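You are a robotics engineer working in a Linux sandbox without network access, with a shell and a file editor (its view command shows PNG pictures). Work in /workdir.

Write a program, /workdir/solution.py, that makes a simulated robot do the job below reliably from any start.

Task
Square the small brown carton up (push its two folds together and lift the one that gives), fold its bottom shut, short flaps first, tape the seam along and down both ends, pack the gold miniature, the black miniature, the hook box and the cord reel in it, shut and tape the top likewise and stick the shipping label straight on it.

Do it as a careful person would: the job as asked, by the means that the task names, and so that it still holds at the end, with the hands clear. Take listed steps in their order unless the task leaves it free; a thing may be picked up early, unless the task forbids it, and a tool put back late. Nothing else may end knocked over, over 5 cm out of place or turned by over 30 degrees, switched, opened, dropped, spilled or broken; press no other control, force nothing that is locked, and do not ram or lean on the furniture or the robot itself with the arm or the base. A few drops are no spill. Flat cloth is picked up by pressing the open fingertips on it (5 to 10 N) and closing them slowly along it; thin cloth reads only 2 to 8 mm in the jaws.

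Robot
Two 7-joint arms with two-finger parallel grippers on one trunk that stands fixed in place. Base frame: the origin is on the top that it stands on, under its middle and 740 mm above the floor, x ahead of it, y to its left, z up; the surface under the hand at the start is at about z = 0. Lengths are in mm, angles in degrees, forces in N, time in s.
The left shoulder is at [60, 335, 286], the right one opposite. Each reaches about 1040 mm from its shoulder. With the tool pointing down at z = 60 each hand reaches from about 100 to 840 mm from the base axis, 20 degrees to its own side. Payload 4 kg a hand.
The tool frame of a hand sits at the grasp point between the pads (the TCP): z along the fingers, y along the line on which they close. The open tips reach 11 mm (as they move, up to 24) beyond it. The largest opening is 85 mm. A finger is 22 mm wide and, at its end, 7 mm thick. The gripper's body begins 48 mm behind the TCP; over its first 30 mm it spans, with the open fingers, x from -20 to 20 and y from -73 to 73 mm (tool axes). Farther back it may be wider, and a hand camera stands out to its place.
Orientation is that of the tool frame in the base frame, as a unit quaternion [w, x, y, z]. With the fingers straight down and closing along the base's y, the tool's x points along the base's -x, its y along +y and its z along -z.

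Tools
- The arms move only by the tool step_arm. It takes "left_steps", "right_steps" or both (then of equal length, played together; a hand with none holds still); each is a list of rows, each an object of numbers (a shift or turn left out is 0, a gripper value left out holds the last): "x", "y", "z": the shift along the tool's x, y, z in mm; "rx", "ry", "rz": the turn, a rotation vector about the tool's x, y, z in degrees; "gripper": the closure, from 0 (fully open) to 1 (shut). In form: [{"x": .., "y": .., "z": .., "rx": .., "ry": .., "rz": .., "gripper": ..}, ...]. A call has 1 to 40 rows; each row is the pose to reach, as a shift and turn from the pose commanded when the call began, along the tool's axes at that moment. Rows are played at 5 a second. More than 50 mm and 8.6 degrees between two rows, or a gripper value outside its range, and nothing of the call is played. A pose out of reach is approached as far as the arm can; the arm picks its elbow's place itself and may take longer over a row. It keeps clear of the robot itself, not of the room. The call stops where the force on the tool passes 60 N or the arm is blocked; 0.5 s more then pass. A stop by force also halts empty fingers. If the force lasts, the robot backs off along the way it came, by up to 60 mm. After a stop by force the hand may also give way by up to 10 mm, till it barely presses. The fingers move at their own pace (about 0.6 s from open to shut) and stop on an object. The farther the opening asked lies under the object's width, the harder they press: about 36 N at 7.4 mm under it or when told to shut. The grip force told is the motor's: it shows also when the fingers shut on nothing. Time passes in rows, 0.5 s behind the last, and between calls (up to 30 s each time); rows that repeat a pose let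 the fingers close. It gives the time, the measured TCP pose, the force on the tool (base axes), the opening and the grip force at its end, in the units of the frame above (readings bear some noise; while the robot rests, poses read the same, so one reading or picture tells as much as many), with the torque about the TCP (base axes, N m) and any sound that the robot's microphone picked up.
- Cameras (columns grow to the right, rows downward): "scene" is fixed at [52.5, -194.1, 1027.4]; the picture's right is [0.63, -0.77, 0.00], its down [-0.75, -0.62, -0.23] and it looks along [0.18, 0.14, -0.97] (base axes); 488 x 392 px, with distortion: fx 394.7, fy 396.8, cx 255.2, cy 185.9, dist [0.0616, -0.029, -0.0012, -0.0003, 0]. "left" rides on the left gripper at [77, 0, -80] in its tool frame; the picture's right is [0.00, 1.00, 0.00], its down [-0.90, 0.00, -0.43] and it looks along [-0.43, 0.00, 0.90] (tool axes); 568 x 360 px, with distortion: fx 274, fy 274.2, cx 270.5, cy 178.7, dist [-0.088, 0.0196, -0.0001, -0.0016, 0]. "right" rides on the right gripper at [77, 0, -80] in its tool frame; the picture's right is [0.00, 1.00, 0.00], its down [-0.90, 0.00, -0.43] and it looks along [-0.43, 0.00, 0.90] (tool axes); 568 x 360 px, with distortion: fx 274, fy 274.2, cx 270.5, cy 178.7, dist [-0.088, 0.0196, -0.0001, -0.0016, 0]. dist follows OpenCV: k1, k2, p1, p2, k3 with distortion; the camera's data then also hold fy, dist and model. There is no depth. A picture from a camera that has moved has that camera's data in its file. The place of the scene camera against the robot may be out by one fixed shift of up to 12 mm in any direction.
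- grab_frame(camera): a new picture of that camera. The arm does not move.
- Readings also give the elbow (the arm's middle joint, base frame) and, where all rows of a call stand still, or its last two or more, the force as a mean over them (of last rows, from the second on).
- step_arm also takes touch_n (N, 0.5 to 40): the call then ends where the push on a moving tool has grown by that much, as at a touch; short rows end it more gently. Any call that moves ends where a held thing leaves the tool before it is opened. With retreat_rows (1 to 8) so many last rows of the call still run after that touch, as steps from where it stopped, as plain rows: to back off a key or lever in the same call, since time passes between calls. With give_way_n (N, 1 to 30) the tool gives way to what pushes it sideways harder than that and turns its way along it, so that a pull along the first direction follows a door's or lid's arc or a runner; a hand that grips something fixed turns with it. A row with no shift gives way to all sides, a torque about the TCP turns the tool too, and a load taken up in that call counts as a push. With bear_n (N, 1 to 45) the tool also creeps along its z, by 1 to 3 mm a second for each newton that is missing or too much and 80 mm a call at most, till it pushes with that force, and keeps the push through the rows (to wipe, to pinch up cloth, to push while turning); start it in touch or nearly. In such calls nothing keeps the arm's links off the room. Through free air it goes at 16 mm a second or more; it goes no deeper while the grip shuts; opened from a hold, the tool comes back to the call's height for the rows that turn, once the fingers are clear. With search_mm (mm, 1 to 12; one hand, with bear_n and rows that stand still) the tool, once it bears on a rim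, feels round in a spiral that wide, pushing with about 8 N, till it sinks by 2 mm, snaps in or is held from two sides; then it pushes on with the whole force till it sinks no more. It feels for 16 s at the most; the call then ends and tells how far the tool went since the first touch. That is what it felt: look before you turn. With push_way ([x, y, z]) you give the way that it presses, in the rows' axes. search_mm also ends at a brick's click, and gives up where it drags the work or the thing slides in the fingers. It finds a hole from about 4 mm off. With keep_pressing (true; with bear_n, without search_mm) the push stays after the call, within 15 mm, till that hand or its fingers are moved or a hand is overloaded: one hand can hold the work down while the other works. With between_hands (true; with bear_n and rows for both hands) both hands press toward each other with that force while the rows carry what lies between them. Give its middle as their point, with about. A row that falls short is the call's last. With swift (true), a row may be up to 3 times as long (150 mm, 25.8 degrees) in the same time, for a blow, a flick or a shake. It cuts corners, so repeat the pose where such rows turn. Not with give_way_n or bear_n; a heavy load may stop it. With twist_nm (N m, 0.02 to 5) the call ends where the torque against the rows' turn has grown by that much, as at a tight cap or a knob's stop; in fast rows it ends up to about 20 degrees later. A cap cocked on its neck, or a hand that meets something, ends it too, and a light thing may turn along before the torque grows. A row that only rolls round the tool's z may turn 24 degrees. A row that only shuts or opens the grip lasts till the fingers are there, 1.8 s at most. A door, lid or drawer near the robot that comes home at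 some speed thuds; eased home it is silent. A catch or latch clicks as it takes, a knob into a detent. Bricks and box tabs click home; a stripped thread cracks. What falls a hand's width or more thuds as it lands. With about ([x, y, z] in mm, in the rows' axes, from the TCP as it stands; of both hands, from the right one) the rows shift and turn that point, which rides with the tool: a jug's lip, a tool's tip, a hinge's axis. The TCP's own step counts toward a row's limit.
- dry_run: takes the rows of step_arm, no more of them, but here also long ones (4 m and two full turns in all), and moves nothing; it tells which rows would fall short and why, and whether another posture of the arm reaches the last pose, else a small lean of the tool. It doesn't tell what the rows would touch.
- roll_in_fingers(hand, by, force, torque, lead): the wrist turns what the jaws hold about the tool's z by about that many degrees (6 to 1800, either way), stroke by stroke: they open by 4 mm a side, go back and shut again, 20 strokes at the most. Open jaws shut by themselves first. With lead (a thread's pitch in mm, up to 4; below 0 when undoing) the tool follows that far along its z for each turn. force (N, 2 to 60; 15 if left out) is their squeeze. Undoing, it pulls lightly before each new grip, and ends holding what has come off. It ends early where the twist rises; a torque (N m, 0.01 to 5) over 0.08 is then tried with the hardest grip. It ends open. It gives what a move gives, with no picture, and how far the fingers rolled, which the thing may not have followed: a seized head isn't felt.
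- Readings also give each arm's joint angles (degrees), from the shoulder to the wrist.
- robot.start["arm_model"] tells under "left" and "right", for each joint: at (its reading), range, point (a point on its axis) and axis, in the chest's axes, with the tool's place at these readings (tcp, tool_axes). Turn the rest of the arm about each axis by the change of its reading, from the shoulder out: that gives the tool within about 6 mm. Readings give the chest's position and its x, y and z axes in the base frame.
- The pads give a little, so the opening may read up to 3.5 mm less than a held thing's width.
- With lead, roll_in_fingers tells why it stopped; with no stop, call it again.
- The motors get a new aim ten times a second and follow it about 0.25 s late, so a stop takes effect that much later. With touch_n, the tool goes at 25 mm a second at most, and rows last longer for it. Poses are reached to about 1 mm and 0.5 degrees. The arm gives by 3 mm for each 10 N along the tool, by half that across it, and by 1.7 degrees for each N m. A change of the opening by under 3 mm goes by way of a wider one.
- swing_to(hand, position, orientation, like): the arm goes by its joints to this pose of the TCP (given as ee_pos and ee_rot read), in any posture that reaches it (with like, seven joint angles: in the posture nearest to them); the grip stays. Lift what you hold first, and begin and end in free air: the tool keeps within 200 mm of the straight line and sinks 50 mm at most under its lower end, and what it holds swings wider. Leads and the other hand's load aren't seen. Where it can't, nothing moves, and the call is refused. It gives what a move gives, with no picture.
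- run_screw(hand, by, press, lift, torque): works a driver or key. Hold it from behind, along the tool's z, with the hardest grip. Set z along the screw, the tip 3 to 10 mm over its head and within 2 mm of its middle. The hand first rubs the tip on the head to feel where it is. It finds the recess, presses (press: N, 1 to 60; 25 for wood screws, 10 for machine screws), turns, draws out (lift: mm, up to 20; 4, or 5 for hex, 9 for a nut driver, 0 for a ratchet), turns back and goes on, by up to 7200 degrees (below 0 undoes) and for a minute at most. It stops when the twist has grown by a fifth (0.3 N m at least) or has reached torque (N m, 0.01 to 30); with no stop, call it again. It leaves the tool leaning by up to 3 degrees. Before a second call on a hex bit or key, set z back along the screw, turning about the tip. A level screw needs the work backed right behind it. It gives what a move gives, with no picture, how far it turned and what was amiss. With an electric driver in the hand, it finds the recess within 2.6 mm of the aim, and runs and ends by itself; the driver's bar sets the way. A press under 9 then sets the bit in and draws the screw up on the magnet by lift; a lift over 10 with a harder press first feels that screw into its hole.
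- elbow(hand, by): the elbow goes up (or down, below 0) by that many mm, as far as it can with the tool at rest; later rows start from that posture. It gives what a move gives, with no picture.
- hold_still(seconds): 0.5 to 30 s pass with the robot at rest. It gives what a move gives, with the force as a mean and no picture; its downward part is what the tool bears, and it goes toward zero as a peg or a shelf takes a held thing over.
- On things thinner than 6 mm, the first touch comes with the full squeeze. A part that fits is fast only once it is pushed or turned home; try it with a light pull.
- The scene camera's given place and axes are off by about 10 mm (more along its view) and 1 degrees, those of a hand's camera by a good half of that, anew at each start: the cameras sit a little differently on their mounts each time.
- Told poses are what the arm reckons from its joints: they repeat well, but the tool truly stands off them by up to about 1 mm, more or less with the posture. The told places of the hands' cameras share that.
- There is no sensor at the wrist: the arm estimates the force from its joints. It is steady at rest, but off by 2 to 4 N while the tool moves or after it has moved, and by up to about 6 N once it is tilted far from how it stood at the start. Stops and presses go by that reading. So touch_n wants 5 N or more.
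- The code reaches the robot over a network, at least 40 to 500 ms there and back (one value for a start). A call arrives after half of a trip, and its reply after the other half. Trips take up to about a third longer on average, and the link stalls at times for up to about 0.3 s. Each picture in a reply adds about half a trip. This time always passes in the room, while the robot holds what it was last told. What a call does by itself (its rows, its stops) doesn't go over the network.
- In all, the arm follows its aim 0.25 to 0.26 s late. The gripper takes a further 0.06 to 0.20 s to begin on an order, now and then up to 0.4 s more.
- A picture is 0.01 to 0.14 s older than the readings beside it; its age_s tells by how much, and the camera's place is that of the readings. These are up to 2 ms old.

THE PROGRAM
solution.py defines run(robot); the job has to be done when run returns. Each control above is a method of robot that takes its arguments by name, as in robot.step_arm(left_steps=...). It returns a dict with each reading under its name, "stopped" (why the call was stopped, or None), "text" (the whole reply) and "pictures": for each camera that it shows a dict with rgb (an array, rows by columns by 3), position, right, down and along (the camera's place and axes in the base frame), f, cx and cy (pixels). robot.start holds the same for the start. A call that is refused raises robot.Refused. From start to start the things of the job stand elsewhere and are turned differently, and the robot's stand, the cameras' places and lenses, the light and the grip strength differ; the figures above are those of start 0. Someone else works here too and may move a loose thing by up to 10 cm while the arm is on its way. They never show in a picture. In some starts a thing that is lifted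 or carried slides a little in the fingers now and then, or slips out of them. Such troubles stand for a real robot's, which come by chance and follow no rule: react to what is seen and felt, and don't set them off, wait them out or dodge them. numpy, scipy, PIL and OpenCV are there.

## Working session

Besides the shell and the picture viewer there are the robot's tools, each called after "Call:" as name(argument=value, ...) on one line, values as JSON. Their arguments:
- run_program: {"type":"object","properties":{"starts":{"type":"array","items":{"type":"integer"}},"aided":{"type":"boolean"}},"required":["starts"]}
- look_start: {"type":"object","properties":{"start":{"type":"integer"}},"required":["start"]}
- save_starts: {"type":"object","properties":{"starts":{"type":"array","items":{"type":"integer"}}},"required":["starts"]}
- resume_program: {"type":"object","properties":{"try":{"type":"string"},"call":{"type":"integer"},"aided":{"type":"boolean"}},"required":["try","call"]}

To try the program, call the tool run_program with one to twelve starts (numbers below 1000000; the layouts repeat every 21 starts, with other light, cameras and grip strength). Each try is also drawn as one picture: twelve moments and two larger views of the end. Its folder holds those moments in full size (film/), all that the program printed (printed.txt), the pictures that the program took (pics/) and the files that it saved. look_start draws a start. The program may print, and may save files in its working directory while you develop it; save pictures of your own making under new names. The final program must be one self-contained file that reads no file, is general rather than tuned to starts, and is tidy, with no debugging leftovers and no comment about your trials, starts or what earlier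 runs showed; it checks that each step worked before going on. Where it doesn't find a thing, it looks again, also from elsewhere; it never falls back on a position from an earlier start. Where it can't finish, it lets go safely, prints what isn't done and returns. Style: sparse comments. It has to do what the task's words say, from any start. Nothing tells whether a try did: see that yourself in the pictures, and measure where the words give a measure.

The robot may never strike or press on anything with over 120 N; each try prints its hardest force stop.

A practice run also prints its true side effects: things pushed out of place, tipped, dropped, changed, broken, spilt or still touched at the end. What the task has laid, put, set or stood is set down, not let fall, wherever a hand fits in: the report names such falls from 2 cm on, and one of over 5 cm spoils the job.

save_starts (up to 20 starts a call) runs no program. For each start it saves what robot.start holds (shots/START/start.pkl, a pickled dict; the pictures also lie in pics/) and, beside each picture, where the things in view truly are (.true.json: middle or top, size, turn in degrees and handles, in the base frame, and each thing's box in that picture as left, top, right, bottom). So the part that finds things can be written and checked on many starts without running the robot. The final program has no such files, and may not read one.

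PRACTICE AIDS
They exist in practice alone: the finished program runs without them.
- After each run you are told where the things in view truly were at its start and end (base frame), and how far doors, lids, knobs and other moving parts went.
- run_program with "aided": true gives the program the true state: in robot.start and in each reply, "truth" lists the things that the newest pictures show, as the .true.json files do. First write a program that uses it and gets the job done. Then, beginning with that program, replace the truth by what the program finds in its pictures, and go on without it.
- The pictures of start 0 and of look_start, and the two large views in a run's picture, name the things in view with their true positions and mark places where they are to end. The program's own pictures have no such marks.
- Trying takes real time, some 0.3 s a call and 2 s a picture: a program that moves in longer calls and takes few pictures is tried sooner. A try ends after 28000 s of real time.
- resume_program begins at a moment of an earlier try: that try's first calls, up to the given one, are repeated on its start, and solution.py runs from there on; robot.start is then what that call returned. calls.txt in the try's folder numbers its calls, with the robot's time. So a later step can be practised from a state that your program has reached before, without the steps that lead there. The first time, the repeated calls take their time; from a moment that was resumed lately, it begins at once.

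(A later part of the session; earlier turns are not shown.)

```bash
cd /workdir; cat src/p5.py
```

```text
# ---------------------------------------------------------------- the job

class Job:
    def __init__(self, robot):
        self.rig = Rig(robot)
        self.flat = self.box = self.gun = self.label = self.home = None
        self.on_gun, self.items, self.packed = ON_GUN, {}, {}

    def steps(self):
        return [('look round', self.survey), ('square the carton up', self.square), ('stand it up', self.stand),
                ('shut and tape the bottom', lambda: self.seal(WALLS + FLAP)), ('turn it over', self.turn_over),
                ('pack it', self.pack), ('shut and tape the top', lambda: self.seal(WALLS)),
                ('stick the label on', self.stick_label)]

    def park(self, hand):
        if np.linalg.norm(self.rig.pose(hand)[0] - PARK[hand][0]) > 10:
            self.rig.travel(hand, PARK[hand])

    # ---- finding things

    def seek(self, what, finder, hand, near, radius, views=()):
        """Calls finder(views, near, radius), with more views from elsewhere until it finds the thing."""
        views = list(views)
        found = finder(views, near, radius) if views else None
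        for x, y, z in ((90, 0, 400), (150, -110, 370), (150, 110, 370), (-20, -90, 430), (-20, 90, 430), (230, 0, 340)):
            if found:
                return found
            eyes = [V(near[0] + x + more, near[1] + y, z) for more in (0, 70, 140)]
            if view := self.rig.look_from(hand, eyes, ground(near)):
                views.append(view)
                found = finder(views, near, radius + 100) if len(views) > 1 else None
        if not found:
            raise Trouble(f"the {what} wasn't found")
        return found

    def approach(self, what, finder, thing, hovers, period=180):
        """Brings the hands over a thing, following it if it has been moved, and returns where it is."""
        for _ in range(4):
            poses = hovers(thing)
            for hand, (pose, swivel) in poses.items():
                self.rig.travel(hand, pose, swivel)
            views = [self.rig.look(hand) for hand in poses]
            seen = finder(views, thing.c, 12)
            if seen and seen.off(thing, period) < 9:
                return thing
            thing = self.seek(what, finder, list(poses)[-1], thing.c, 30)
            self.note(what, thing)
        raise Trouble(f"the {what} doesn't stay in one place")

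    def note(self, name, thing):
        """Keeps where a thing is, and the room that it takes."""
        blocks = [thing]
        if name == 'label':
            self.label = thing
            self.rig.things['feeder'] = [thing.part(30, 0, (110, 116, LABEL_Z), -LABEL_Z)]
        elif name == 'tape gun':
            self.gun = thing
            blocks = [Block(thing.at(*HUB[:2]), yaw, (106, 44, 58)) for yaw in range(0, 180, 45)]
            blocks += [thing.part(112, -25, (84, 76, 56)), thing.part(-85, -17, (138, 24, 46))]
        elif name in ITEMS:
            self.items[name] = thing
        self.rig.things[name] = blocks

    def survey(self):
        rig = self.rig
        rig.things = {'unknown': [Block((350, -100, 0), 0, (800, 1100, 105)), Block((620, -150, 0), 0, (260, 700, 265))]}
        views = {h: [rig.view(h, rig.last['pictures'][h])] for h in HANDS}
        rig.move(*[rig.aim[h] + (85,) for h in HANDS])
        for hand in HANDS:
            self.park(other(hand))
            for eye, target, up in SURVEY[hand]:
                if view := rig.look_from(hand, [V(*eye), V(*eye) + 50 * Z], V(*target), [up]):
                    views[hand].append(view)
        left, right = views['left'], views['right']
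        points = calibrate(left + right, list(rig.mounts.values()))
        for hand in HANDS:
            rig.table[hand] = table_colour(views[hand])
            for view in views[hand]:
                view.sort_colours(rig.table[hand])
        self.flat = self.seek('carton', find_flat, 'right', V(150, -180), 190, left + right)
        self.note('carton', self.flat)
        self.note('label', self.seek('label', find_label, 'right', V(330, -330), 170, right))
        self.note('tape gun', self.seek('tape gun', find_gun, 'right', V(160, -500), 170, right))
        for name in ('cord reel', 'gold miniature', 'hook box', 'black miniature'):
            self.note(name, self.seek(name, self.item_finder(name), 'left', V(260, 200), 270, left))
        middle = np.mean([item.c for item in self.items.values()], axis=0)
        self.note('board', self.seek('board', find_board, 'left', middle, 90, left))
        if leaflet := find_leaflet(points):
            rig.things['leaflet'] = leaflet
            del rig.things['unknown']
        else:
            rig.things['leaflet'] = rig.things.pop('unknown')[1:]
        feeder = rig.things['feeder'][0].corners()
        self.home = Block((np.clip(self.label.corners()[:, 0].min() - 38, 222, 243), np.clip(feeder[:, 1].max() + 158, -100, -45), 0), 0, TUBE)

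    def item_finder(self, name, lies=None):
        others = [item for key, item in self.items.items() if key != name]
        lies = lies or [(ITEMS[name][1], BOARD[2])]
        return lambda views, near, radius: find_item(views, name, near, radius, others, lies)

    def view_box(self, hand):
        eyes = [self.box.at(x, SIDE[hand] * y, z) for x, y, z in ((165, 260, 380), (150, 250, 440), (130, 300, 400), (60, 280, 420))]
        return self.rig.look_from(hand, eyes, self.box.at(z=70))

    def locate(self, height, hands=HANDS, views=()):
        """Finds the standing carton again; its outline is known up to height."""
        edges = ('foot', 'side', 'top') if height == self.box.size[2] else ('foot', 'side')
        views = list(views) + [view for hand in hands if (view := self.view_box(hand))]
        self.box = self.seek('carton', lambda views, near, radius: find_box(views, self.box, height, edges, radius),
                             hands[-1], self.box.c, 20, views)
        self.note('carton', self.box)
        return views

    def set_height(self, height):
        self.box = self.box.part(0, 0, TUBE[:2] + (height,))
        self.note('carton', self.box)

    # ---- squaring and standing up

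    def drag(self):
        """Slides the flat carton between the hands to where it has room to rise."""
        rig = self.rig
        flat = self.approach('carton', find_flat, self.flat,
                             lambda at: {h: (at.put(shifted(p, 130 * Z)), 0) for h, p in zip(HANDS, at_folds(14, 12))})
        place, room = squaring_place(flat, rig.things)
        rig.move(*[shifted(p, 130 * Z) for p in at_folds(14, 12)], within=flat, hold=2)
        rig.move(*[shifted(p, 22 * Z) for p in at_folds(14, 12)], within=flat, v=25)
        if not rig.move(*at_folds(14, 12), within=flat, v=5, touch_n=10):
            raise Trouble('a finger came down on something')
        pinch = at_folds(-4.5, -4.5)
        rig.move(*pinch, within=flat, v=5, hold=2)
        if (rig.give('left') - rig.give('right')) @ flat.R[:, 1] < 1.5:
            raise Trouble("the carton's folds weren't felt")
        way = [Block(flat.c + (place.c - flat.c) * k, flat.yaw + (place.yaw - flat.yaw) * k, FLAT) for k in np.linspace(0, 1, 16)]
        rig.both([[at.put(p) for p in pinch] for at in way[1:]], hold=2)
        left, right = at_folds(12, 0)
        rig.move([left, shifted(left, 110 * Z), lifting(218, 150)], right, within=place)
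        self.flat = place
        self.note('carton', place)
        if (seen := find_flat([rig.look('left')], place.c, 20)) and seen.off(place, 180) < 40:
            self.flat = place.part((seen.c - place.c) @ place.R[:, 0], 0, FLAT)
        return place

    def square(self):
        rig = self.rig
        place = self.drag()
        across = place.R[:, 1]
        rig.move(lifting(218, 14), within=place, v=30)
        rig.move(lifting(218, -8), within=place, v=2, touch_n=6)
        z = np.clip(rig.pose('left')[0][2] - lifting(0, 0)[0][2] + 1, 2, 6)
        rig.move(lifting(218, z), within=place)
        if rig.move(lifting(188, z), within=place, v=2, touch_n=8):
            raise Trouble("the carton's fold wasn't felt")
        fold = (rig.pose('left')[0] - place.put(lifting(0, z))[0]) @ across

        def hands(angle):
            return raising(angle, fold, z)

        rig.move(*hands(0), within=place, v=3, hold=2)
        for first, last in ((2, 14), (16, 30)):
            rig.both([hands(a) for a in range(first, last + 1, 2)], within=place, hold=2)
            if (rig.give('left') - rig.give('right')) @ across < 2:
                raise Trouble("the carton's fold didn't rise")
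        rig.both([hands(a) for a in range(32, 81, 2)], within=place, hold=2)
        rig.move(right=[shifted(hands(80)[1], by) for by in (V(0, -25, 30), V(0, -50, 250))], within=place)
        # Bent well past square, the creases spring back to about square.
        rig.move([hands(a)[0] for a in range(84, 127, 3)], within=place, hold=2)
        rig.move([hands(a)[0] for a in range(123, 89, -3)], within=place, hold=2)
        self.flat = self.flat.part(0, fold - 220 * np.cos(np.radians(80)) - 97, (TUBE[2], TUBE[0], TUBE[1]))
        self.note('carton', self.flat)

    def stand(self):
        """Stands the tube on its top flaps and carries it to the work place."""
        rig, tube = self.rig, self.flat
        lying, half = 113 * Z, 97
        rig.move(right=clamping(lying, 0, half + 25)[1], within=tube)
        p, R = rig.aim['left']
        rig.move([(p + tube.R @ V(0, 15, 5), R), (p + tube.R @ V(0, 30, 60), R, 85)], tube.put(clamping(lying, 0, half + 3)[1]), v=10)
        rig.travel('left', tube.put(clamping(lying, 0, half + 35)[0]))
        rig.move(*clamping(lying, 0, half + 3), within=tube, v=10)
        rig.move(*clamping(lying, 0, half - 4), within=tube, v=3, hold=2)
        self.check_squeeze(tube)
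        turn = [(Z * (232 + 146 * np.sin(np.radians(a)) + 113 * (np.cos(np.radians(a)) - 1)), a) for a in range(0, 91, 6)]
        rig.both([clamping(middle, a, half - 4) for middle, a in turn + [(156 * Z, 90)]], within=tube, v=20, hold=1)
        self.check_squeeze(tube)
        rig.move(*clamping(143 * Z, 90, half - 4), within=tube, v=3, hold=2)
        left, right = clamping(146 * Z, 90, half + 20)
        rig.move(left, right, within=tube, v=5)
        rig.move(shifted(left, V(0, 30, 190)), shifted(right, V(0, -30, 190)), within=tube)
        self.box = Block(tube.c, tube.yaw + 90, TUBE)
        self.note('carton', self.box)

        def on_flaps(at, z, width):
            return [at.put((V(95 * s, 0, z), frame(-Z, -s * Y), width)) for s in (1, -1)]

        for hand, pose in zip(HANDS, on_flaps(self.box, 345, 68)):
            rig.travel(hand, pose)
        rig.move(*on_flaps(self.box, 345, 68), hold=1)
        rig.move(*on_flaps(self.box, 280, 68), v=20)
        rig.move(*on_flaps(self.box, 280, 0), hold=3)
        if min(rig.width(h) for h in HANDS) < 1:
            raise Trouble("the carton's flaps weren't caught")
        way = [Block(self.box.c + (self.home.c - self.box.c) * k, self.box.yaw * (1 - k), TUBE) for k in np.linspace(0, 1, 15)]
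        rig.both([on_flaps(at, 295, 0) for at in way] + [on_flaps(self.home, 280, 0)], v=10, hold=2)
        rig.move(*on_flaps(self.home, 280, 42), hold=2)
        rig.move(*on_flaps(self.home, 345, 42), v=25)
        self.box = self.home
        self.note('carton', self.box)
        self.locate(190)

    def check_squeeze(self, at):
        if (self.rig.give('left') - self.rig.give('right')) @ at.R[:, 1] < 2:
            raise Trouble("the carton isn't between the hands")

    # ---- shutting and taping

    def fold_short_flaps(self, top):
        """Ends with the left hand's open fingers holding both down."""
        rig, box = self.rig, self.box

        def flap(s, angle, gap=0):
            return on_flap(V(25, 110 * s, top - 3), s * Y, angle, frame(V(-.2, -.62 * s, -1), s * Y), 58, gap)

        def holding(y, z):
            return touching(V(-25, y, top + z), frame(V(.176, 0, -1), X), Z, 85)

        hover = [shifted(flap(s, 0, 25), 80 * Z) for s in (1, -1)]
        for hand, pose in zip(HANDS, hover):
            rig.travel(hand, box.put(pose))
        rig.move(*hover, within=box, hold=2)
        rig.move(flap(1, 0, 20), flap(-1, 0, 20), within=box, v=20)
        rig.both([(flap(1, a), flap(-1, a)) for a in range(0, 96, 5)], within=box, v=8, hold=2)
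        rig.move([flap(1, a) for a in range(90, 30, -10)] + [shifted(flap(1, 40), 95 * Z)], within=box)
        rig.travel('left', box.put(holding(30, 130)))
        rig.move(holding(30, 60), within=box, v=20, hold=1)
        rig.move([holding(67.5 - 58 * np.sin(a), 58 * np.cos(a) - 2) for a in np.radians(range(35, 101, 5))], within=box, v=10, hold=2)
        rig.move(right=[shifted(flap(-1, 95), by) for by in (V(0, -40, 50), V(30, -70, 150))], within=box)
        return [holding(10, 20), holding(20, 130)]

    def fold_long_flaps(self, top, withdraw):
        """Ends with the left hand's open fingers astride the seam."""
        rig, box = self.rig, self.box
        R = frame(V(.34, -.34, -.87), Z)

        def far(angle, gap=0):
            return on_flap(V(95, -78, top), X, angle, frame(V(-.78, 0, -1), -Y), 58, gap)

        def near(angle, gap=0):
            return on_flap(V(-95, -80, top), -X, angle, R, 62, gap)

        def astride(width, z):
            return touching(V(0, -49, top + z) - unit(X + Y) * (85 - width) / 2, R, Z, width)

        rig.travel('right', box.put(shifted(far(0, 25), 70 * Z)))
        rig.move(right=[shifted(far(0, 25), 70 * Z), far(0, 20)], within=box, v=20)
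        rig.move(right=[far(a) for a in range(0, 91, 5)] + [far(90, -4)], within=box, v=8, hold=2)
        if withdraw:
            rig.move(withdraw, within=box, v=25)
        else:
            rig.travel('left', box.put(shifted(near(0, 25), 70 * Z)))
        rig.move([shifted(near(0, 25), 70 * Z), near(0, 20)], within=box, v=25)
        rig.move([near(a) for a in range(0, 91, 5)], within=box, v=8, hold=2)
        rig.move([astride(width, 6) for width in (15, 30, 45, 60, 72, 85)] + [astride(85, -2)], within=box, v=6, hold=2)
        rig.move(right=[shifted(far(90), by) for by in (V(25, 0, 30), V(50, -80, 130))], within=box)
        self.set_height(top)

    def gun_pose(self, gun):
        """The right hand's pose that gives the held gun this pose."""
        return gun[0] + gun[1] @ self.on_gun[0], gun[1] @ self.on_gun[1]

    def fetch_gun(self):
        rig = self.rig
        self.on_gun = ON_GUN

        def hand(gun, z):
            return self.gun_pose((gun.at(z=GUN_Z + z), gun.R))

        self.park('right')
        gun = self.approach('tape gun', find_gun, self.gun, lambda at: {'right': (hand(at, 160), -35)}, 360)
        rig.move(right=hand(gun, 55) + (55,), v=25)
        if not rig.move(right=hand(gun, 0), v=5, touch_n=12) or not 17 < rig.grip('right', 0) < 27:
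            raise Trouble("the tape gun's handle wasn't caught")
        self.hub = hub_in_hand(rig.look('right'), rig.pose('right'), ON_GUN)
        rig.load['right'] = gun_balls(*ON_GUN)
        del rig.things['tape gun']
        rig.move(right=hand(gun, 160), v=25)
        self.park('right')

    def stow_gun(self):
        rig = self.rig

        def hand(z):
            return self.gun_pose((self.gun.at(z=GUN_Z + z), self.gun.R))

        self.park('right')
        rig.travel('right', hand(160), -35)
        rig.move(right=hand(15), v=25)
        rig.move(right=hand(-1), v=3, hold=2)
        rig.load['right'] = NOTHING
        rig.grip('right', 55)
        rig.move(right=hand(160), v=25)
        self.note('tape gun', self.gun)
        self.park('right')

    def tape(self, top):
        """Runs the gun up the left end, along the seam and down the right end, and cuts."""
        rig, box = self.rig, self.box
        end = TUBE[1] / 2

        def gun(y, z, steep):
            return self.gun_pose(gun_at(y, top + z, steep))

        rig.travel('right', box.put(gun(end + 50, 30, 82)), -40)
        self.hub_now = hub_in_hand(rig.look('right'), rig.pose('right'), ON_GUN)
        roller = (ROLLER - self.on_gun[0]) @ self.on_gun[1]
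        astride = shifted(rig.aim['left'], -4 * Z)
        rig.move(astride, box.put(gun(end + 25, -52, 82)), v=20)
        wall = end + 6
        for _ in range(6):
            rig.move(right=gun(wall, -52, 82), within=box, v=3, hold=2)
            missing = 9 - rig.give('right', roller) @ box.R[:, 1]
            if missing < .7:
                break
            wall -= min(1.2 * missing, 5)
        else:
            raise Trouble("the tape gun didn't meet the carton")
        rig.move(right=[gun(wall, -12, 82), gun(wall + 2, -5, 82)], within=box, v=6)
        corner = [gun(wall - 1 + 9 * np.cos(a), 9 * np.sin(a) - 2, 82) for a in np.radians([22, 45, 67, 90])]
        rig.move(right=corner + [gun(100, 7, 80), gun(85, 7, 78)], within=box, v=4, hold=1)
        rig.move([shifted(astride, box.R @ by) for by in (V(-20, 0, 40), V(-100, -10, 70), V(-120, 100, 90), V(-100, 230, 110))])
        rig.move(right=[gun(40, 7, 70), gun(-40, 7, 55), gun(-95, 7, 40)], within=box, v=8, hold=1)

        def holding(z):
            return touching(V(-55, 60, top + z), frame(V(0, -.3, -1), Y), Z)

        rig.travel('left', box.put(holding(90)))
        rig.move([holding(40), holding(10)], within=box, v=15)
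        rig.move(holding(-8), within=box, v=4, hold=2)
        corner = [gun(-end - 11 * np.sin(a), 11 * np.cos(a) - 3, 20) for a in np.radians([0, 30, 60, 90])]
        rig.move(right=[gun(8 - end, 8, 22)] + corner + [gun(-end - 11, -10, 20), gun(-end - 7, -18, 20), gun(-end - 7, -52, 20)],
                 within=box, v=4, w=4, hold=1)
        rig.move(right=[gun(-end - 8, -52, 50), gun(-end - 10, -52, 58)], within=box, w=3.5, hold=2)
        rig.move(right=[gun(-end - 40, -45, 58), gun(-end - 60, 20, 45)], within=box, v=10)
        rig.move([holding(40), holding(130)[:2] + (85,)], within=box)

    def seal(self, top):
        self.fold_long_flaps(top, self.fold_short_flaps(top))
        self.locate(top, ['right'], [self.rig.look('left')])
        self.fetch_gun()
        self.tape(top)
        self.stow_gun()
        views = self.locate(top)
        self.tabs = [tape_on_end(views, self.box, s) for s in (1, -1)]

    # ---- turning over and packing

    def turn_over(self):
        """The right hand's open fingers turn the carton about the left hand's fingertips."""
        rig, box = self.rig, self.box
        middle, half = box.size[2] / 2, TUBE[1] / 2

        def hands(at, z, angle, pitch, gap):
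            Q = rot(Y, angle)
            return (at.put(touching(z * Z + Q @ (12.5 * Z) + (half + gap) * Y, frame(V(-.35, -.45, -1), Y), Y)),
                    at.put(rolling(z * Z + Q @ (19.5 * Z) - (half + gap) * Y, rot(X, -pitch) @ Q @ frame(Y, -Z), -Y, 85)))

        hover = [shifted(pose, 110 * Z) for pose in hands(box, middle, 0, 25, 25)]
        for hand, pose in zip(HANDS, hover):
            rig.travel(hand, pose)
        rig.move(*hover, hold=2)
        rig.move(*hands(box, middle, 0, 25, 25), v=25)
        rig.move(*hands(box, middle, 0, 25, 2), v=8)
        rig.move(*hands(box, middle, 0, 25, -4), v=3, hold=2)
        self.check_squeeze(box)
        way = [hands(box, middle + (170 - middle) * k, 0, 25 * (1 - k), -4) for k in np.linspace(0, 1, 9)[1:]]
        way += [hands(Block(box.c + (self.home.c - box.c) * k, box.yaw * (1 - k), TUBE), 170, 180 * k, 0, -4) for k in np.linspace(0, 1, 31)[1:]]
        way += [hands(self.home, 170 + (middle - 162) * k, 180, 22 * k, -4) for k in np.linspace(0, 1, 9)[1:]]
        rig.both(way, hold=1)
        self.check_squeeze(self.home)
        rig.move(*hands(self.home, middle - 1, 180, 22, -4), v=3, hold=2)
        left, right = hands(self.home, middle, 180, 22, 15)
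        rig.move(left, right, v=4)
        rig.move(shifted(left, 170 * Z), shifted(right, V(20, -40, 70)), v=25)
        self.box = self.home
        self.set_height(WALLS + FLAP)
        self.locate(WALLS - 5)

    def grasp(self, name, item, hold):
        """The hand and its axes that suit best for picking the thing up and putting it in the carton."""
        rig = self.rig
        turns = range(0, 360, 30) if item.size[0] == item.size[1] else (0, 180)
        blocks = [b for key, thing in rig.things.items() for b in thing if key not in (name, 'board')] + ROOM
        options = []
        for hand, turn in product(HANDS, turns):
            R = rot(Z, item.yaw + turn) @ DOWN
            (q, margin), (_, above) = (posture(hand, item.at(z=z), R) for z in (hold, 290))
            A = arm_balls(hand, q, min(item.size[1] + 22, 85))
            room = min([block_gap(A, b) for b in blocks] + [ball_gap(A, MAST), ball_gap(A[:-14], np.vstack([A[-7:], *COLUMNS.values()])) - 25])
            if min(margin, above) > 3 and room > -2:
                options.append((min(room, 15) * 8 + min(margin, above, 15) * 4 - .2 * abs(q[6] - rig.joints(hand)[6]) + 40 * SIDE[hand], hand, R))
        if not options:
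            raise Trouble(f'neither hand can get at the {name}')
        return max(options, key=lambda o: o[0])[1:]

    def pack_one(self, name):
        rig, box = self.rig, self.box
        item = self.items[name]
        width, height = item.size[1:]
        hold = height - 8 if height > 60 else reach(width) + 3
        spot = packing_place(name, item.size, hold, list(self.packed.values()))
        hand, R = self.grasp(name, item, hold)
        self.park(other(hand))
        rig.travel(hand, (ground(item.c, 290), R))
        rig.go(hand, (item.at(z=hold + 110), R, 85), hold=1)
        seen = self.item_finder(name, [(item.size, item.c[2])])([rig.look(hand)], item.c, 12)
        if not seen or np.linalg.norm(seen.c - item.c) > 12:
            rig.go(hand, (ground(item.c, 290), R))
            raise Slipped(f"the {name} isn't where it was")
        if item.size[0] != item.size[1]:
            R = rot(Z, wrap(seen.yaw - item.yaw, 180)) @ R
        rig.go(hand, (seen.at(z=height + 30), R, min(width + 22, 85)), v=25, hold=1)
        if not rig.go(hand, (seen.at(z=hold), R), v=5, touch_n=10) or abs(rig.grip(hand, width - 9) - width + 1) > 4:
            rig.grip(hand, min(width + 22, 85))
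            rig.go(hand, (ground(item.c, 290), R))
            raise Slipped(f"the {name} wasn't caught")
        del rig.things[name]
        rig.load[hand] = np.array([(x, 0, hold - width / 2, width * .6) for x in np.linspace(-.5, .5, 5) * (item.size[0] - width)])
        over = WALLS + FLAP + 30 + hold
        rig.go(hand, [(seen.at(z=hold + 15), R), (ground(seen.c, over), R)], v=35)
        p, R = box.put(spot.put((hold * Z, DOWN)))
        rig.travel(hand, (ground(p, over), R))
        rig.go(hand, (p + 25 * Z, R), v=25)
        rig.go(hand, (p - 1.5 * Z, R), v=3, touch_n=8)
        if rig.width(hand) < width - 5:
            raise Slipped(f'the {name} slipped out of the {hand} hand')
        rig.load[hand] = NOTHING
        rig.grip(hand, min(width + 8, 85))
        rig.go(hand, [(p + 45 * Z, R), (box.at(spot.c[0] / 2, spot.c[1], 260), R)], v=25)
        self.packed[name] = spot
        del self.items[name]

    def find_again(self, name, near):
        """Looks for a thing that has been moved or has fallen, in the carton too."""
        self.rig.things.pop(name, None)
        lies = list(product(ways_to_lie(name), (0, BOARD[2])))
        item = self.seek(name, self.item_finder(name, lies), 'left', near, 120)
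        if self.box.distance(item.at(z=20)) < 0:
            self.packed[name] = Block((item.c - self.box.c) @ self.box.R, item.yaw - self.box.yaw, item.size)
            del self.items[name]
        else:
            self.note(name, item)

    def pack(self):
        rig = self.rig
        for name in ITEMS:
            for _ in range(6):
                if name in self.packed:
                    break
                try:
                    self.pack_one(name)
                except Slipped as slip:
                    print(slip)
                    near = self.items[name].c
                    for hand in HANDS:
                        if len(rig.load[hand]):
                            near, rig.load[hand] = (near + rig.pose(hand)[0]) / 2, NOTHING
                            rig.go(hand, (ground(rig.aim[hand][0], 290), rig.aim[hand][1]))
                        rig.grip(hand, 85)
                    self.park('right')
                    self.find_again(name, near)
            if name not in self.packed:
                raise Trouble(f"the {name} couldn't be packed")
        self.locate(WALLS - 5)

    # ---- the label

    def stick_label(self):
        rig, box = self.rig, self.box
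        top, length = box.size[2], LABEL[0]
        self.note('label', self.seek('label', find_label, 'right', self.label.c, 20))
        rig.travel('right', (V(380, -560, 330), DOWN))
        label = self.label

        def edge(x, z, width, y=0):
            return pinching(V(x - length / 2, y, z), width)

        rig.travel('left', label.put(edge(0, 120, 30, 70)))
        rig.move([edge(0, 100, 30, 70), edge(-14, 25, 30, 10), edge(-12, -2, 30)], within=label, v=25, hold=1)
        rig.move([edge(0, 0, 30), edge(3, 8, 30), edge(10, 20, 30)], within=label, v=3, hold=1)
        rig.move([edge(10, 20, width) for width in (24, 18, 12, 6, 0)], within=label, hold=3)
        rig.move([edge(x, z, 0) for x, z in ((14, 30), (25, 55), (35, 85), (40, 115), (40, 170))], within=label, v=5, hold=2)
        goal = Block(box.at(-48, 0, top), box.yaw - 90, LABEL)

        def laying(lying, z=0, width=0):
            """The hand when that much of the label, from its free end, lies on the carton."""
            rest = length - lying
            return pinching(V(length / 2 - lying - rest * .545, 0, rest * .84 + z), width)

        rig.move(laying(0, 50), within=goal, v=15, w=4, hold=3)
        rig.look('right')
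        rig.move(laying(0, 8), within=goal, v=10, hold=3)
        rig.move([laying(s) for s in (0, 45, 88)], within=goal, v=4, hold=2)

        def pressing(x, y, z):
            return touching(V(x, y, z), frame(V(-.35, 0, -1), X), Z)

        rig.travel('right', goal.put(pressing(15, 0, 90)))
        rig.look('right')
        rig.move(right=[pressing(15, 0, 40), pressing(15, 0, 10)], within=goal, v=15)
        rig.move(right=pressing(15, 0, -4), within=goal, v=3, hold=2)
        rig.move(laying(88, 0, 20), within=goal, hold=3)
        rig.move([shifted(laying(88, 0, 20), by) for by in (V(-25, 0, 0), V(-60, 0, 10))], within=goal, v=4, hold=1)
        rig.move(shifted(laying(88, 0, 20), V(-80, 0, 120)), pressing(15, 0, 120), within=goal)
        rig.look('right')
        self.park('left')
        for y in (0, -20, 20, -36, 36):
            rig.move(right=[pressing(45, y, 15), pressing(45, y, -4)], within=goal, v=10)
            rig.move(right=[pressing(-54, y, -4), pressing(-54, y, 15)], within=goal, v=10)
        rig.move(right=pressing(0, 0, 150), within=goal)
        self.view_box('right')


def run(robot):
    job = Job(robot)
    steps = job.steps()
    for k, (_, step) in enumerate(steps):
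        try:
            step()
        except Trouble as trouble:
            print(f"Stopped: {trouble}. Not done: {', '.join(name for name, _ in steps[k:])}.")
            return
```

```bash
cd /workdir; cat dev/build.py dev/post.py dev/sim.py dev/sim2.py dev/log.sh dev/lastpic.sh dev/mont.py
```

```text
"""build.py [final | dev [run_dir step]] [extra.py]"""
import sys, glob, base64, os
src = ''.join(open(f).read() for f in sorted(glob.glob('/workdir/src/p?.py')))
a = sys.argv[1:]
if a[0] != 'final':
    src += open('/workdir/dev/post.py').read()
    if len(a) > 2 and not a[1].endswith('.py'):
        d = glob.glob(f'/workdir/runs/{a[1]}*')[0]; f = glob.glob(f'{d}/state_{a[2]}_*.pkl')[0]
        print(os.path.basename(d), 'call', f.split('_')[-1][:-4])
        src += f"\nSTATE = {base64.b64encode(open(f, 'rb').read())!r}\nFIRST = {a[2]!r}\n"
    if a[-1].endswith('.py'): src += open(a[-1]).read()
open('/workdir/solution.py', 'w').write(src)


# ================= development harness
import pickle, base64, traceback, sys, time as _time
np.set_printoptions(precision=1, suppress=True, linewidth=200)
STATE = FIRST = None; LAST = None; SIM = globals().get('SIM', False)
_log = open('log.txt', 'w')
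def log(*a):
    _log.write(' '.join(' '.join(str(x).split()).replace('[ ', '[').replace(' ]', ']') for x in a) + '\n'); _log.flush()
def _truth(r):
    out = []
    for t in r.get('truth', []):
        nm = t['name']
        if nm.startswith('small brown'):
            nm = nm[19:]
            if nm == 'inside': out.append(f"in{t['top']}/{t['yaw']}")
            elif nm == '' and 'yaw' in t: out.append(f"body{t['centre']}/{t['yaw']}/{t.get('tilt')}")
            elif nm == 'left wall': out.append(f"W={t['now']:.0f}")
            elif 'flap' in nm and abs(t['now']) > 2.5: out.append(f"{nm[0]}{nm.split()[1][0].upper()}={t['now']:.0f}")
        elif 'centre' in t and 'yaw' in t:
            k = (tuple(t['centre']), t['yaw'], t.get('tilt'))
            if _seen.get(nm) != k: out.append(f"{nm}{t['centre']}/{t['yaw']}/{t.get('tilt')}"); _seen[nm] = k
    s = ' '.join(sorted(out)).replace('.0', '').replace(', ', ',')
    if s and s != _seen.get(0): log('      T', s)
    _seen[0] = s
_seen = {}
class Spy:
    def __init__(s, r): s.r, s.start, s.Refused, s.n = r, r.start, r.Refused, 0
    def __getattr__(s, name):
        def call(**k):
            s.n += 1
            try: r = getattr(s.r, name)(**k)
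            except s.Refused as e: log(s.n, 'REFUSED', name, e); raise
            if name == 'grab_frame': log(s.n, 'picture', k['camera']); _truth(r)
            if r.get('sound'): log(s.n, 'SOUND', r['sound'])
            if r.get('stopped') and 'changed by' not in r['stopped']: log(s.n, 'STOP', r['stopped'][:110])
            return r
        return call
def _where():
    f = sys._getframe(2)
    while f and type(f.f_locals.get('self')).__name__ != 'Job': f = f.f_back
    return f'{f.f_code.co_name}:{f.f_lineno}' if f else ''
def _show(rig, h, tag):
    l = rig.last
    log(rig.robot.n, f"{l['time']:.0f}s", tag, h[0], np.round(rig.pose(h)[0]).astype(int), 'd', rig.give(h), 'F', np.round(l[h + '_force']).astype(int), 'w', round(rig.width(h), 1), *(['q', np.round(rig.joints(h)).astype(int)] if 'travel' in tag else []))
_move, _travel, _note = Rig.move, Rig.travel, Job.note
def move(rig, left=None, right=None, **k):
    w = _where()
    if SIM: rig.robot.r.tag = w
    try: r = _move(rig, left, right, **k)
    finally:
        for h, x in zip(HANDS, (left, right)):
            if x is not None: _show(rig, h, w + (' TOUCH' if rig.last['stopped'] else ''))
        _truth(rig.last)
    return r
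def travel(rig, h, *a):
    w = _where()
    if SIM: rig.robot.r.tag = w + '*'
    try: _travel(rig, h, *a)
    finally: _show(rig, h, w + ' travel')
def note(job, name, b): log('   note', name, b.c, round(b.yaw, 1), b.size); _note(job, name, b)
Rig.move, Rig.travel, Job.note = move, travel, note
def _tell(name, show=lambda r: r):
    f = globals()[name]
    def g(*a, **k):
        r = f(*a, **k); log('   =', name, *([r.c, round(r.yaw, 1), r.size, 'q', _Q[-1:]] if isinstance(r, Block) else [show(r)])); return r
    globals()[name] = g
_Q = []; _fit = fit
def fit(*a, **k):
    r = _fit(*a, **k); _Q.append(round(float(r[2]), 2)); return r
for _n in ('find_flat', 'find_label', 'find_gun', 'find_item', 'find_box', 'hub_in_hand'): _tell(_n)
_tell('tape_on_end', lambda r: r * 100); _tell('squaring_place', lambda r: (r[0].c, round(r[0].yaw, 1), round(r[1], 1)))
_tell('calibrate', len)
def _flat(x):
    if isinstance(x, Block): return ('Block', x.c, x.yaw, x.size)
    if isinstance(x, dict): return {k: _flat(v) for k, v in x.items()}
    return [_flat(v) for v in x] if isinstance(x, list) else x
def _unflat(x):
    if isinstance(x, tuple) and len(x) == 4 and isinstance(x[0], str) and x[0] == 'Block': return Block(*x[1:])
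    if isinstance(x, dict): return {k: _unflat(v) for k, v in x.items()}
    return [_unflat(v) for v in x] if isinstance(x, list) else x
def save(job, name):
    if not SIM:
        pickle.dump((_flat({k: v for k, v in vars(job).items() if k != 'rig'}), _flat({k: v for k, v in vars(job.rig).items() if k not in ('robot', 'random', 'last')}), {k: v for k, v in job.rig.last.items() if k not in ('pictures', 'truth')}, job.rig.robot.n), open(f'state_{name}_{job.rig.robot.n}.pkl', 'wb'))
def load(robot):
    spy = Spy(robot)
    if not STATE: return Job(spy)
    a, b, last, spy.n = pickle.loads(base64.b64decode(STATE))
    if 'left_ee_pos' not in robot.start: spy.start = last
    job = Job(spy); vars(job).update(_unflat(a)); vars(job.rig).update(_unflat(b)); return job
def _saving(name):
    f = getattr(Job, name)
    def g(job, *a): save(job, name + ''.join(str(x) for x in a if isinstance(x, int))); return f(job, *a)
    setattr(Job, name, g)
_saving('tape')
def run(robot):
    job = load(robot); _truth(robot.start)
    try:
        if 'custom' in globals(): return custom(job, job.rig)
        for k, (name, step) in list(enumerate(job.steps()))[int(FIRST or 0):LAST]:
            log('==', k, name); save(job, k); step()
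        log('== finished'); save(job, 'end')
    except Trouble as e: log('TROUBLE', e); print('TROUBLE', name, e); SIM or robot.grab_frame(camera='scene')
    except Exception: log(traceback.format_exc()); print(traceback.format_exc()[-600:])
"""offline kinematic stand-in for the robot: min-norm IK + clearance report."""
import numpy as np, pickle, sys
from scipy.spatial.transform import Rotation as Rot
sys.path.insert(0, '/workdir/dev')
from lay import layout
X, Y, Z = np.eye(3)
def rot(a, d):
    x, y, z = a; t = np.radians(d); K = np.array([[0, -z, y], [z, 0, -x], [-y, x, 0]])
    return np.eye(3) + np.sin(t) * K + (1 - np.cos(t)) * K @ K
def rv(R):
    v = np.array([R[2, 1] - R[1, 2], R[0, 2] - R[2, 0], R[1, 0] - R[0, 1]]) / 2; s = np.linalg.norm(v); c = (np.trace(R) - 1) / 2
    if c < -0.9: return Rot.from_matrix(R).as_rotvec()
    return v * (np.arctan2(s, c) / s if s > 1e-9 else 1)
def rm(v):
    a = np.linalg.norm(v); return rot(v / a, np.degrees(a)) if a > 1e-9 else np.eye(3)
JP = np.array([[60, 330, 157.6], [60, 335.4, 285.9], [60, 341.8, 496.3], [60, 335.4, 706.6], [60, 329, 915], [60, 328.8, 1021], [60, 328.7, 1188.4], [60, 328.7, 1330.5]])
JA = np.array([-Z, Y, Z, Y, Z, Y, Z])
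LO = np.array([-175, -126, -175, 2, -175, -117, -175.]); HI = np.array([175, 126, 175, 145, 175, 117, 175.])
def fk(h, q):
    m = np.array([1, 1 if h == 'left' else -1, 1]); P = JP * m; A = JA * m * m[1]
    R = np.eye(3); p = P[0]; pts = []; axes = []
    for j in range(7):
        pts.append(p); axes.append(R @ A[j]); R = R @ rot(A[j], q[j]); p = p + R @ (P[j + 1] - P[j])
    return p, R @ np.diag([-1., -1, 1]), np.array(pts), np.array(axes)
def track(h, q, pt, Rt, its=3):
    for it in range(its):
        p1, R1, pts, ax = fk(h, q)
        e = np.r_[(pt - p1) / 300, rv(Rt @ R1.T)]
        if np.abs(e).max() < 3e-4: break
        J = np.vstack([np.cross(ax, p1 - pts).T / 300, ax.T])
        dq = J.T @ np.linalg.solve(J @ J.T + 2e-4 * np.eye(6), e)
        q = q + np.degrees(dq * min(1, 0.3 / np.abs(dq).max()))
    return q
def spheres(h, q, w):
    p, R, pts, ax = fk(h, q); r = np.interp(w, [0, 20, 45, 65, 85], [24, 23.7, 21.5, 17.5, 11]); k = 43 + w * 0.12
    S = [(x, s * (w / 2 + 4), z, 5.5, 0) for s in (-1, 1) for x in (-6, 6) for z in (r - 5, r - 18, r - 32)]
    S += [(0, s * (w / 2 + 12), r - 48, 14, 1) for s in (-1, 1)] + [(0, y, -65, 20, 1) for y in (-k, -k / 2, 0, k / 2, k)]
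    S += [(0, 0, -105, 40, 2), (0, 0, -135, 42, 2), (80, 0, -88, 19, 3), (55, 0, -105, 16, 3), (42, 20, -152, 25, 4), (42, -20, -152, 25, 4)]
    S += [(0, 0, z, 42, 5) for z in (-180, -225, -270)] + [(0, 0, -309, 50, 5)]
    S = np.array(S); S[:, :3] = p + S[:, :3] @ R.T
    A = [np.r_[pts[5] + (pts[3] - pts[5]) * t, 44, 6] for t in np.linspace(.15, .85, 6)] + [np.r_[pts[3], 58, 7]]
    A += [np.r_[pts[3] + (pts[1] - pts[3]) * t, 46, 8] for t in np.linspace(.12, .88, 7)]
    A += [np.r_[pts[1][:2], z, 48, 9] for z in (286, 230, 175, 120, 70)]
    return np.vstack([S, A])
PART = 'finger knuckle body camera bump wrist forearm elbow upper column'.split()
def dbox(P, c, R, half):
    d = np.abs((P - c) @ R) - half
    return np.linalg.norm(np.maximum(d, 0), axis=1) + np.minimum(d.max(1), 0)
def dseg(P, a, b):
    t = np.clip((P - a) @ (b - a) / ((b - a) @ (b - a)), 0, 1); return np.linalg.norm(P - a - t[:, None] * (b - a), axis=1)
class Refused(Exception): pass
class Fake:
    Refused = Refused
    def __init__(s, i, verbose=True):
        s.start = pickle.load(open(f'/workdir/shots/{i}/start.pkl', 'rb')); s.L = L = layout(i); L.setdefault('red tape gun', dict(name='red tape gun', centre=[130, -481, 29], size=[307, 125, 58], yaw=5)); s.start['truth'] = list(L.values())
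        s.q = {h: np.array(s.start[h + '_joint angles'], float) for h in ('left', 'right')}; s.w = {'left': 85., 'right': 85.}
        s.cmd = {h: fk(h, s.q[h])[:2] for h in s.q}; s.t = 0; s.verbose = verbose; s.worst = {}; s.tag = ''
        s.obs = {'table': lambda P: P[:, 2], 'rwall': lambda P: P[:, 1] + 700, 'bwall': lambda P: 750 - P[:, 0],
                 'cabinet': lambda P: dbox(P, np.array([750, 500, 900.]), np.eye(3), np.array([160, 400, 300.])),
                 'mast': lambda P: np.minimum(np.minimum(dseg(P, np.zeros(3), 60 * Z) - 52, dbox(P, np.array([20, 0, 100.]), np.eye(3), np.array([60, 45, 12.]))), dseg(P, 100 * Z, np.array([-165, 0, 900.])) - 24)}
        for n, t in L.items():
            if n in ('shipping label', 'label feeder', 'gold miniature', 'black miniature', 'hook box', 'cord reel', 'order board', 'red tape gun'):
                s.obs[n] = lambda P, t=t: dbox(P, np.array(t['centre']), rot(Z, t['yaw']), np.array(t['size']) / 2)
        t = L['carton leaflet']
        def leaf(P, t=t):
            Q = (P - np.r_[t['centre'][:2], 0]) @ rot(Z, t['yaw'])
            d = np.c_[np.abs(Q[:, 0]) - 210, (np.abs(Q[:, 1]) * 265 + Q[:, 2] * 96 - 96 * 265) / 282, Q[:, 2] - 265]
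            return np.linalg.norm(np.maximum(d, 0), axis=1) + np.minimum(d.max(1), 0)
        s.obs['leaflet'] = leaf; s.carton = None; s.load = {}; s.path = []
    def note(s, k, v):
        if v < s.now.get(k, 1e9): s.now[k] = v
    def check(s, hands):
        S = {h: spheres(h, s.q[h], s.w[h]) for h in s.q}
        for h, (pts) in s.load.items():
            p, R = fk(h, s.q[h])[:2]; S[h] = np.vstack([S[h], np.c_[p + pts[:, :3] @ R.T, pts[:, 3], np.zeros(len(pts))]])
        for h in hands:
            A = S[h]; A = A[A[:, 4] < 9]
            for n, f in s.obs.items():
                d = f(A[:, :3]) - A[:, 3]
                if n == 'table': d[A[:, 4] == 0] += 99
                i = d.argmin(); s.note(f'{h[0]}.{PART[int(A[i, 4])]}/{n}', d[i])
            if s.carton is not None:
                B = A[A[:, 4] > 0]; d = dbox(B[:, :3], *s.carton) - B[:, 3]; i = d.argmin(); s.note(f'{h[0]}.{PART[int(B[i, 4])]}/carton', d[i] + 10)
            B = A[A[:, 4] <= 5]; C = S[h][S[h][:, 4] >= 8]
            d = np.linalg.norm(B[:, None, :3] - C[None, :, :3], axis=2) - B[:, 3:4] - C[:, 3]; s.note(f'{h[0]}.self', d.min() - 10)
            m = np.minimum(s.q[h] - LO, HI - s.q[h]); s.note(f'{h[0]}.q{m.argmin() + 1}', m.min() + 17)
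            s.note(f'{h[0]}.short', 21 - np.linalg.norm(fk(h, s.q[h])[0] - s.aim[h]) / 2)
        A, B = S['left'], S['right']; d = np.linalg.norm(A[:, None, :3] - B[None, :, :3], axis=2) - A[:, 3:4] - B[:, 3]
        i, j = np.unravel_index(d.argmin(), d.shape); s.note(f'arms {PART[int(A[i, 4])]}/{PART[int(B[j, 4])]}', d.min() - 5)
    def reply(s, hands=(), what=''):
        r = {'stopped': None, 'text': '', 'time': s.t, 'pictures': {}, 'truth': s.start['truth']}
        for h in s.q:
            p, R, pts, _ = fk(h, s.q[h]); x, y, z, w = Rot.from_matrix(R).as_quat()
            r.update({h + '_ee_pos': p, h + '_ee_rot': [w, x, y, z], h + '_force': [0, 0, 0], h + '_torque': [0, 0, 0], h + '_grip_width': s.w[h], h + '_grip_force': 0, h + '_joint angles': s.q[h].copy(), h + '_elbow': pts[3]})
        if hands:
            bad = {k: v for k, v in s.now.items() if v < 20}
            for k, v in bad.items(): s.worst[s.tag, k] = min(v, s.worst.get((s.tag, k), 99))
            if s.verbose: print(f'{s.t:6.1f} {s.tag} {what}', *[f"{h[0]}{np.round(s.q[h]).astype(int).tolist()}".replace(' ', '') for h in hands], *[f'{k}={v:.0f}' for k, v in bad.items()])
        return r
    def step_arm(s, left_steps=None, right_steps=None, **kw):
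        rows = {h: x for h, x in (('left', left_steps), ('right', right_steps)) if x}; s.now = {}; base = dict(s.cmd); s.aim = {}
        n = len(next(iter(rows.values()))); assert n <= 40
        for i in range(n):
            for h in rows:
                r = rows[h][i]; p0, R0 = base[h]
                p = p0 + R0 @ [r.get(k, 0) for k in 'xyz']; R = R0 @ rm(np.radians([r.get(k, 0) for k in ('rx', 'ry', 'rz')]))
                a = np.degrees(rv(s.cmd[h][1].T @ R))
                assert np.linalg.norm(p - s.cmd[h][0]) <= 50 and (np.linalg.norm(a) <= 8.6 or (np.hypot(*a[:2]) < .01 and abs(a[2]) <= 24)), 'row too long'
                s.q[h] = track(h, s.q[h], p, R, 5); s.cmd[h] = p, R; s.aim[h] = p
                if 'gripper' in r: s.w[h] = 85 * (1 - r['gripper'])
            s.check(list(rows)); s.t += 0.2
        s.t += 0.7
        return s.reply(list(rows))
    def swing_to(s, hand, position, orientation, like=None):
        w, x, y, z = orientation; R = Rot.from_quat([x, y, z, w]).as_matrix(); p = np.array(position); s.now = {}
        q1 = track(hand, np.array(like if like is not None else s.q[hand], float), p, R, 40); q0 = s.q[hand]; s.aim = {}
        for k in np.linspace(0, 1, 15):
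            s.q[hand] = q0 + (q1 - q0) * k; s.aim[hand] = p if k == 1 else fk(hand, s.q[hand])[0]; s.check([hand])
        s.cmd[hand] = p, R; s.t += 1 + np.abs(q1 - q0).max() / 20
        return s.reply([hand], 'swing')
    def grab_frame(s, camera): return {'pictures': {}, 'truth': s.start['truth'], 'time': s.t}
    def hold_still(s, seconds): s.t += seconds; return s.reply()
if __name__ == '__main__':
    import os; src = open(sys.argv[1]).read(); os.chdir('/tmp')
    for i in map(int, sys.argv[2:]):
        g = {'SIM': True}; exec(src, g); f = Fake(i, len(sys.argv) == 3); g['run'](f)
        if not f.verbose: print(i, f'{f.t:.0f}s', *[f'{t}:{k}={v:.0f}' for (t, k), v in f.worst.items() if v < 12])
"""sim2.py starts... : solution.py (dev build) on the kinematic stand-in, with true places instead of pictures."""
import sys, os, time; sys.path.insert(0, '/workdir/dev')
from sim import *
from lay import carton
src = open('/workdir/solution.py').read(); os.chdir('/tmp')
GUNS = {0: (138, -496, 6), 10: (200, -533, 1), 14: (203, -459, 2), 3: (146, -528, -5), 7: (125, -512, 0), 5: (130, -481, 5)}
for i in map(int, sys.argv[1:]):
    g = {'SIM': True}; exec(src, g); f = Fake(i, len(sys.argv) == 2); L = f.L; B = g['Block']; V = g['V']; Rig, Job = g['Rig'], g['Job']
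    if i in GUNS: L['red tape gun'].update(centre=[*GUNS[i][:2], 29], yaw=GUNS[i][2])
    elif L['label feeder']['centre'][:2] != [365, -346]: L['red tape gun'].update(centre=[150, -520, 29], yaw=0)
    blk = lambda n, z, size, dy=0: B((*L[n]['centre'][:2], z), g['wrap'](L[n]['yaw'] + dy), size)
    class Pic:
        def sort_colours(s, t): pass
    Rig.view = lambda *a: Pic(); Rig.look = lambda *a: Pic()
    g['calibrate'] = g['table_colour'] = lambda *a: 0
    g['find_flat'] = lambda v, near, r: B((*carton(L)[0], 0), carton(L)[1] + 90, g['FLAT']) if r != 20 else None
    g['find_label'] = lambda *a: blk('shipping label', 75, g['LABEL'], 90); g['find_gun'] = lambda *a: blk('red tape gun', 0, (307, 125, 58))
    g['find_board'] = lambda *a: blk('order board', 0, g['BOARD']); g['find_item'] = lambda v, n, *a: blk(n, 11, g['ITEMS'][n][1])
    g['find_leaflet'] = lambda p: [blk('carton leaflet', 0, (0, 0, 0), 90).part(13 * n, 0, (192 - 26 * n, 440, 45), 45 * n) for n in range(6)]
    g['find_box'] = lambda v, guess, *a: guess; g['hub_in_hand'] = lambda *a: np.zeros(4); g['tape_on_end'] = lambda *a: np.ones(6)
    name = lambda k=2: sys._getframe(k).f_code.co_name
    give, move, grip, width = Rig.give, Rig.move, Rig.grip, Rig.width
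    Rig.give = lambda s, h, *p: give(s, h, *p) if name() in ('move', '_show') else V(0, 9 if p else 3 * g['SIDE'][h], 0) + V(3, 0, 0) * (h == 'left')
    def mv(s, left=None, right=None, **k):
        if name() == 'square' and 'touch_n' in k:
            move(s, g['lifting'](*((218, 2) if k['touch_n'] == 6 else (205, 3))), within=k['within']); return False
        return move(s, left, right, **k)
    Rig.move = mv
    Rig.grip = lambda s, h, w: (grip(s, h, 22 if w == 0 else w + 9 * (w + 9 in (24, 45, 52))), width(s, h))[1]
    Rig.width = lambda s, h: max(width(s, h), 2)
    check = f.check; fixed = {k: f.obs[k] for k in ('table', 'rwall', 'bwall', 'cabinet')}; job = []
    init = Job.__init__
    def init2(s, r): init(s, r); job.append(s)
    Job.__init__ = init2
    def chk(hands):
        rig = job[0].rig; f.obs = dict(fixed); f.carton = None
        f.obs['mast'] = lambda P: np.minimum(g['BRACKET'].distance(P), (np.linalg.norm(P[:, None] - g['MAST'][:, :3], axis=2) - g['MAST'][:, 3]).min(1))
        for n, bl in rig.things.items():
            if n == 'carton':
                if f.tag.endswith('*'): f.obs[n] = bl[0].distance
            elif not (n == 'tape gun' and 'gun' in f.tag or n in ('label', 'feeder') and 'label' in f.tag or n in g['ITEMS'] and 'pack' in f.tag or n == 'board' and 'pack' in f.tag):
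                f.obs[n] = lambda P, bl=bl: np.min([b.distance(P) for b in bl], 0)
        f.load = {h: x for h, x in rig.load.items() if len(x)}; check(hands)
    f.check = chk; t = time.time(); g['run'](f)
    W = {}
    for (tg, k), v in f.worst.items():
        if v < 10 and not ('arms' in k and False): key = tg.split(':')[0] + '*' * tg.endswith('*'), k; W[key] = min(W.get(key, (99,)), (v, tg.split(':')[-1]))
    print(i, f'{f.t:.0f}s cpu {time.time()-t:.0f}', *[l.strip()[16:] for l in open('log.txt') if '= squaring' in l], *[f'{t}{v[1]}:{k}={v[0]:.0f}' for (t, k), v in W.items()])
#!/bin/bash
d=$(ls -d /workdir/runs/* | tail -1); echo $d; ls $d/pics/ | grep png | tr '\n' ' '; echo; cat $d/log.txt | sed 's/  */ /g; s/\[ /[/g; s/ \]/]/g; s/(left hand)//; s/(right hand)//; s/the force on the tool changed.*/TOUCH/' | cut -c1-${1:-220}
#!/bin/bash
# usage: lastpic.sh cols scale pattern count [flip]
d=$(ls -d /workdir/runs/* | tail -1); python3 /workdir/dev/mont.py /workdir/m0.png $1 $2 $5 $(ls $d/pics/*$3*.png | tail -$4)
import sys, cv2, numpy as np, glob, os
# usage: mont.py out cols scale [flip] files...
out, cols, sc = sys.argv[1], int(sys.argv[2]), float(sys.argv[3])
fs = sys.argv[4:]; flip = fs[0] == 'flip'
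if flip: fs = fs[1:]
ims = []
for f in fs:
    im = cv2.imread(f)
    if flip and 'scene' not in f: im = im[::-1, ::-1]
    im = cv2.resize(im, None, fx=sc, fy=sc, interpolation=cv2.INTER_CUBIC if sc > 1 else cv2.INTER_AREA)
    cv2.putText(im, os.path.basename(f)[:-4], (4, 16), 0, 0.5, (0, 255, 255), 1)
    ims.append(im)
H = max(i.shape[0] for i in ims); W = max(i.shape[1] for i in ims)
rows = -(-len(ims) // cols)
M = np.zeros((H * rows, W * cols, 3), np.uint8)
for k, im in enumerate(ims):
    r, c = divmod(k, cols); M[r * H:r * H + im.shape[0], c * W:c * W + im.shape[1]] = im
cv2.imwrite(out, M)
```

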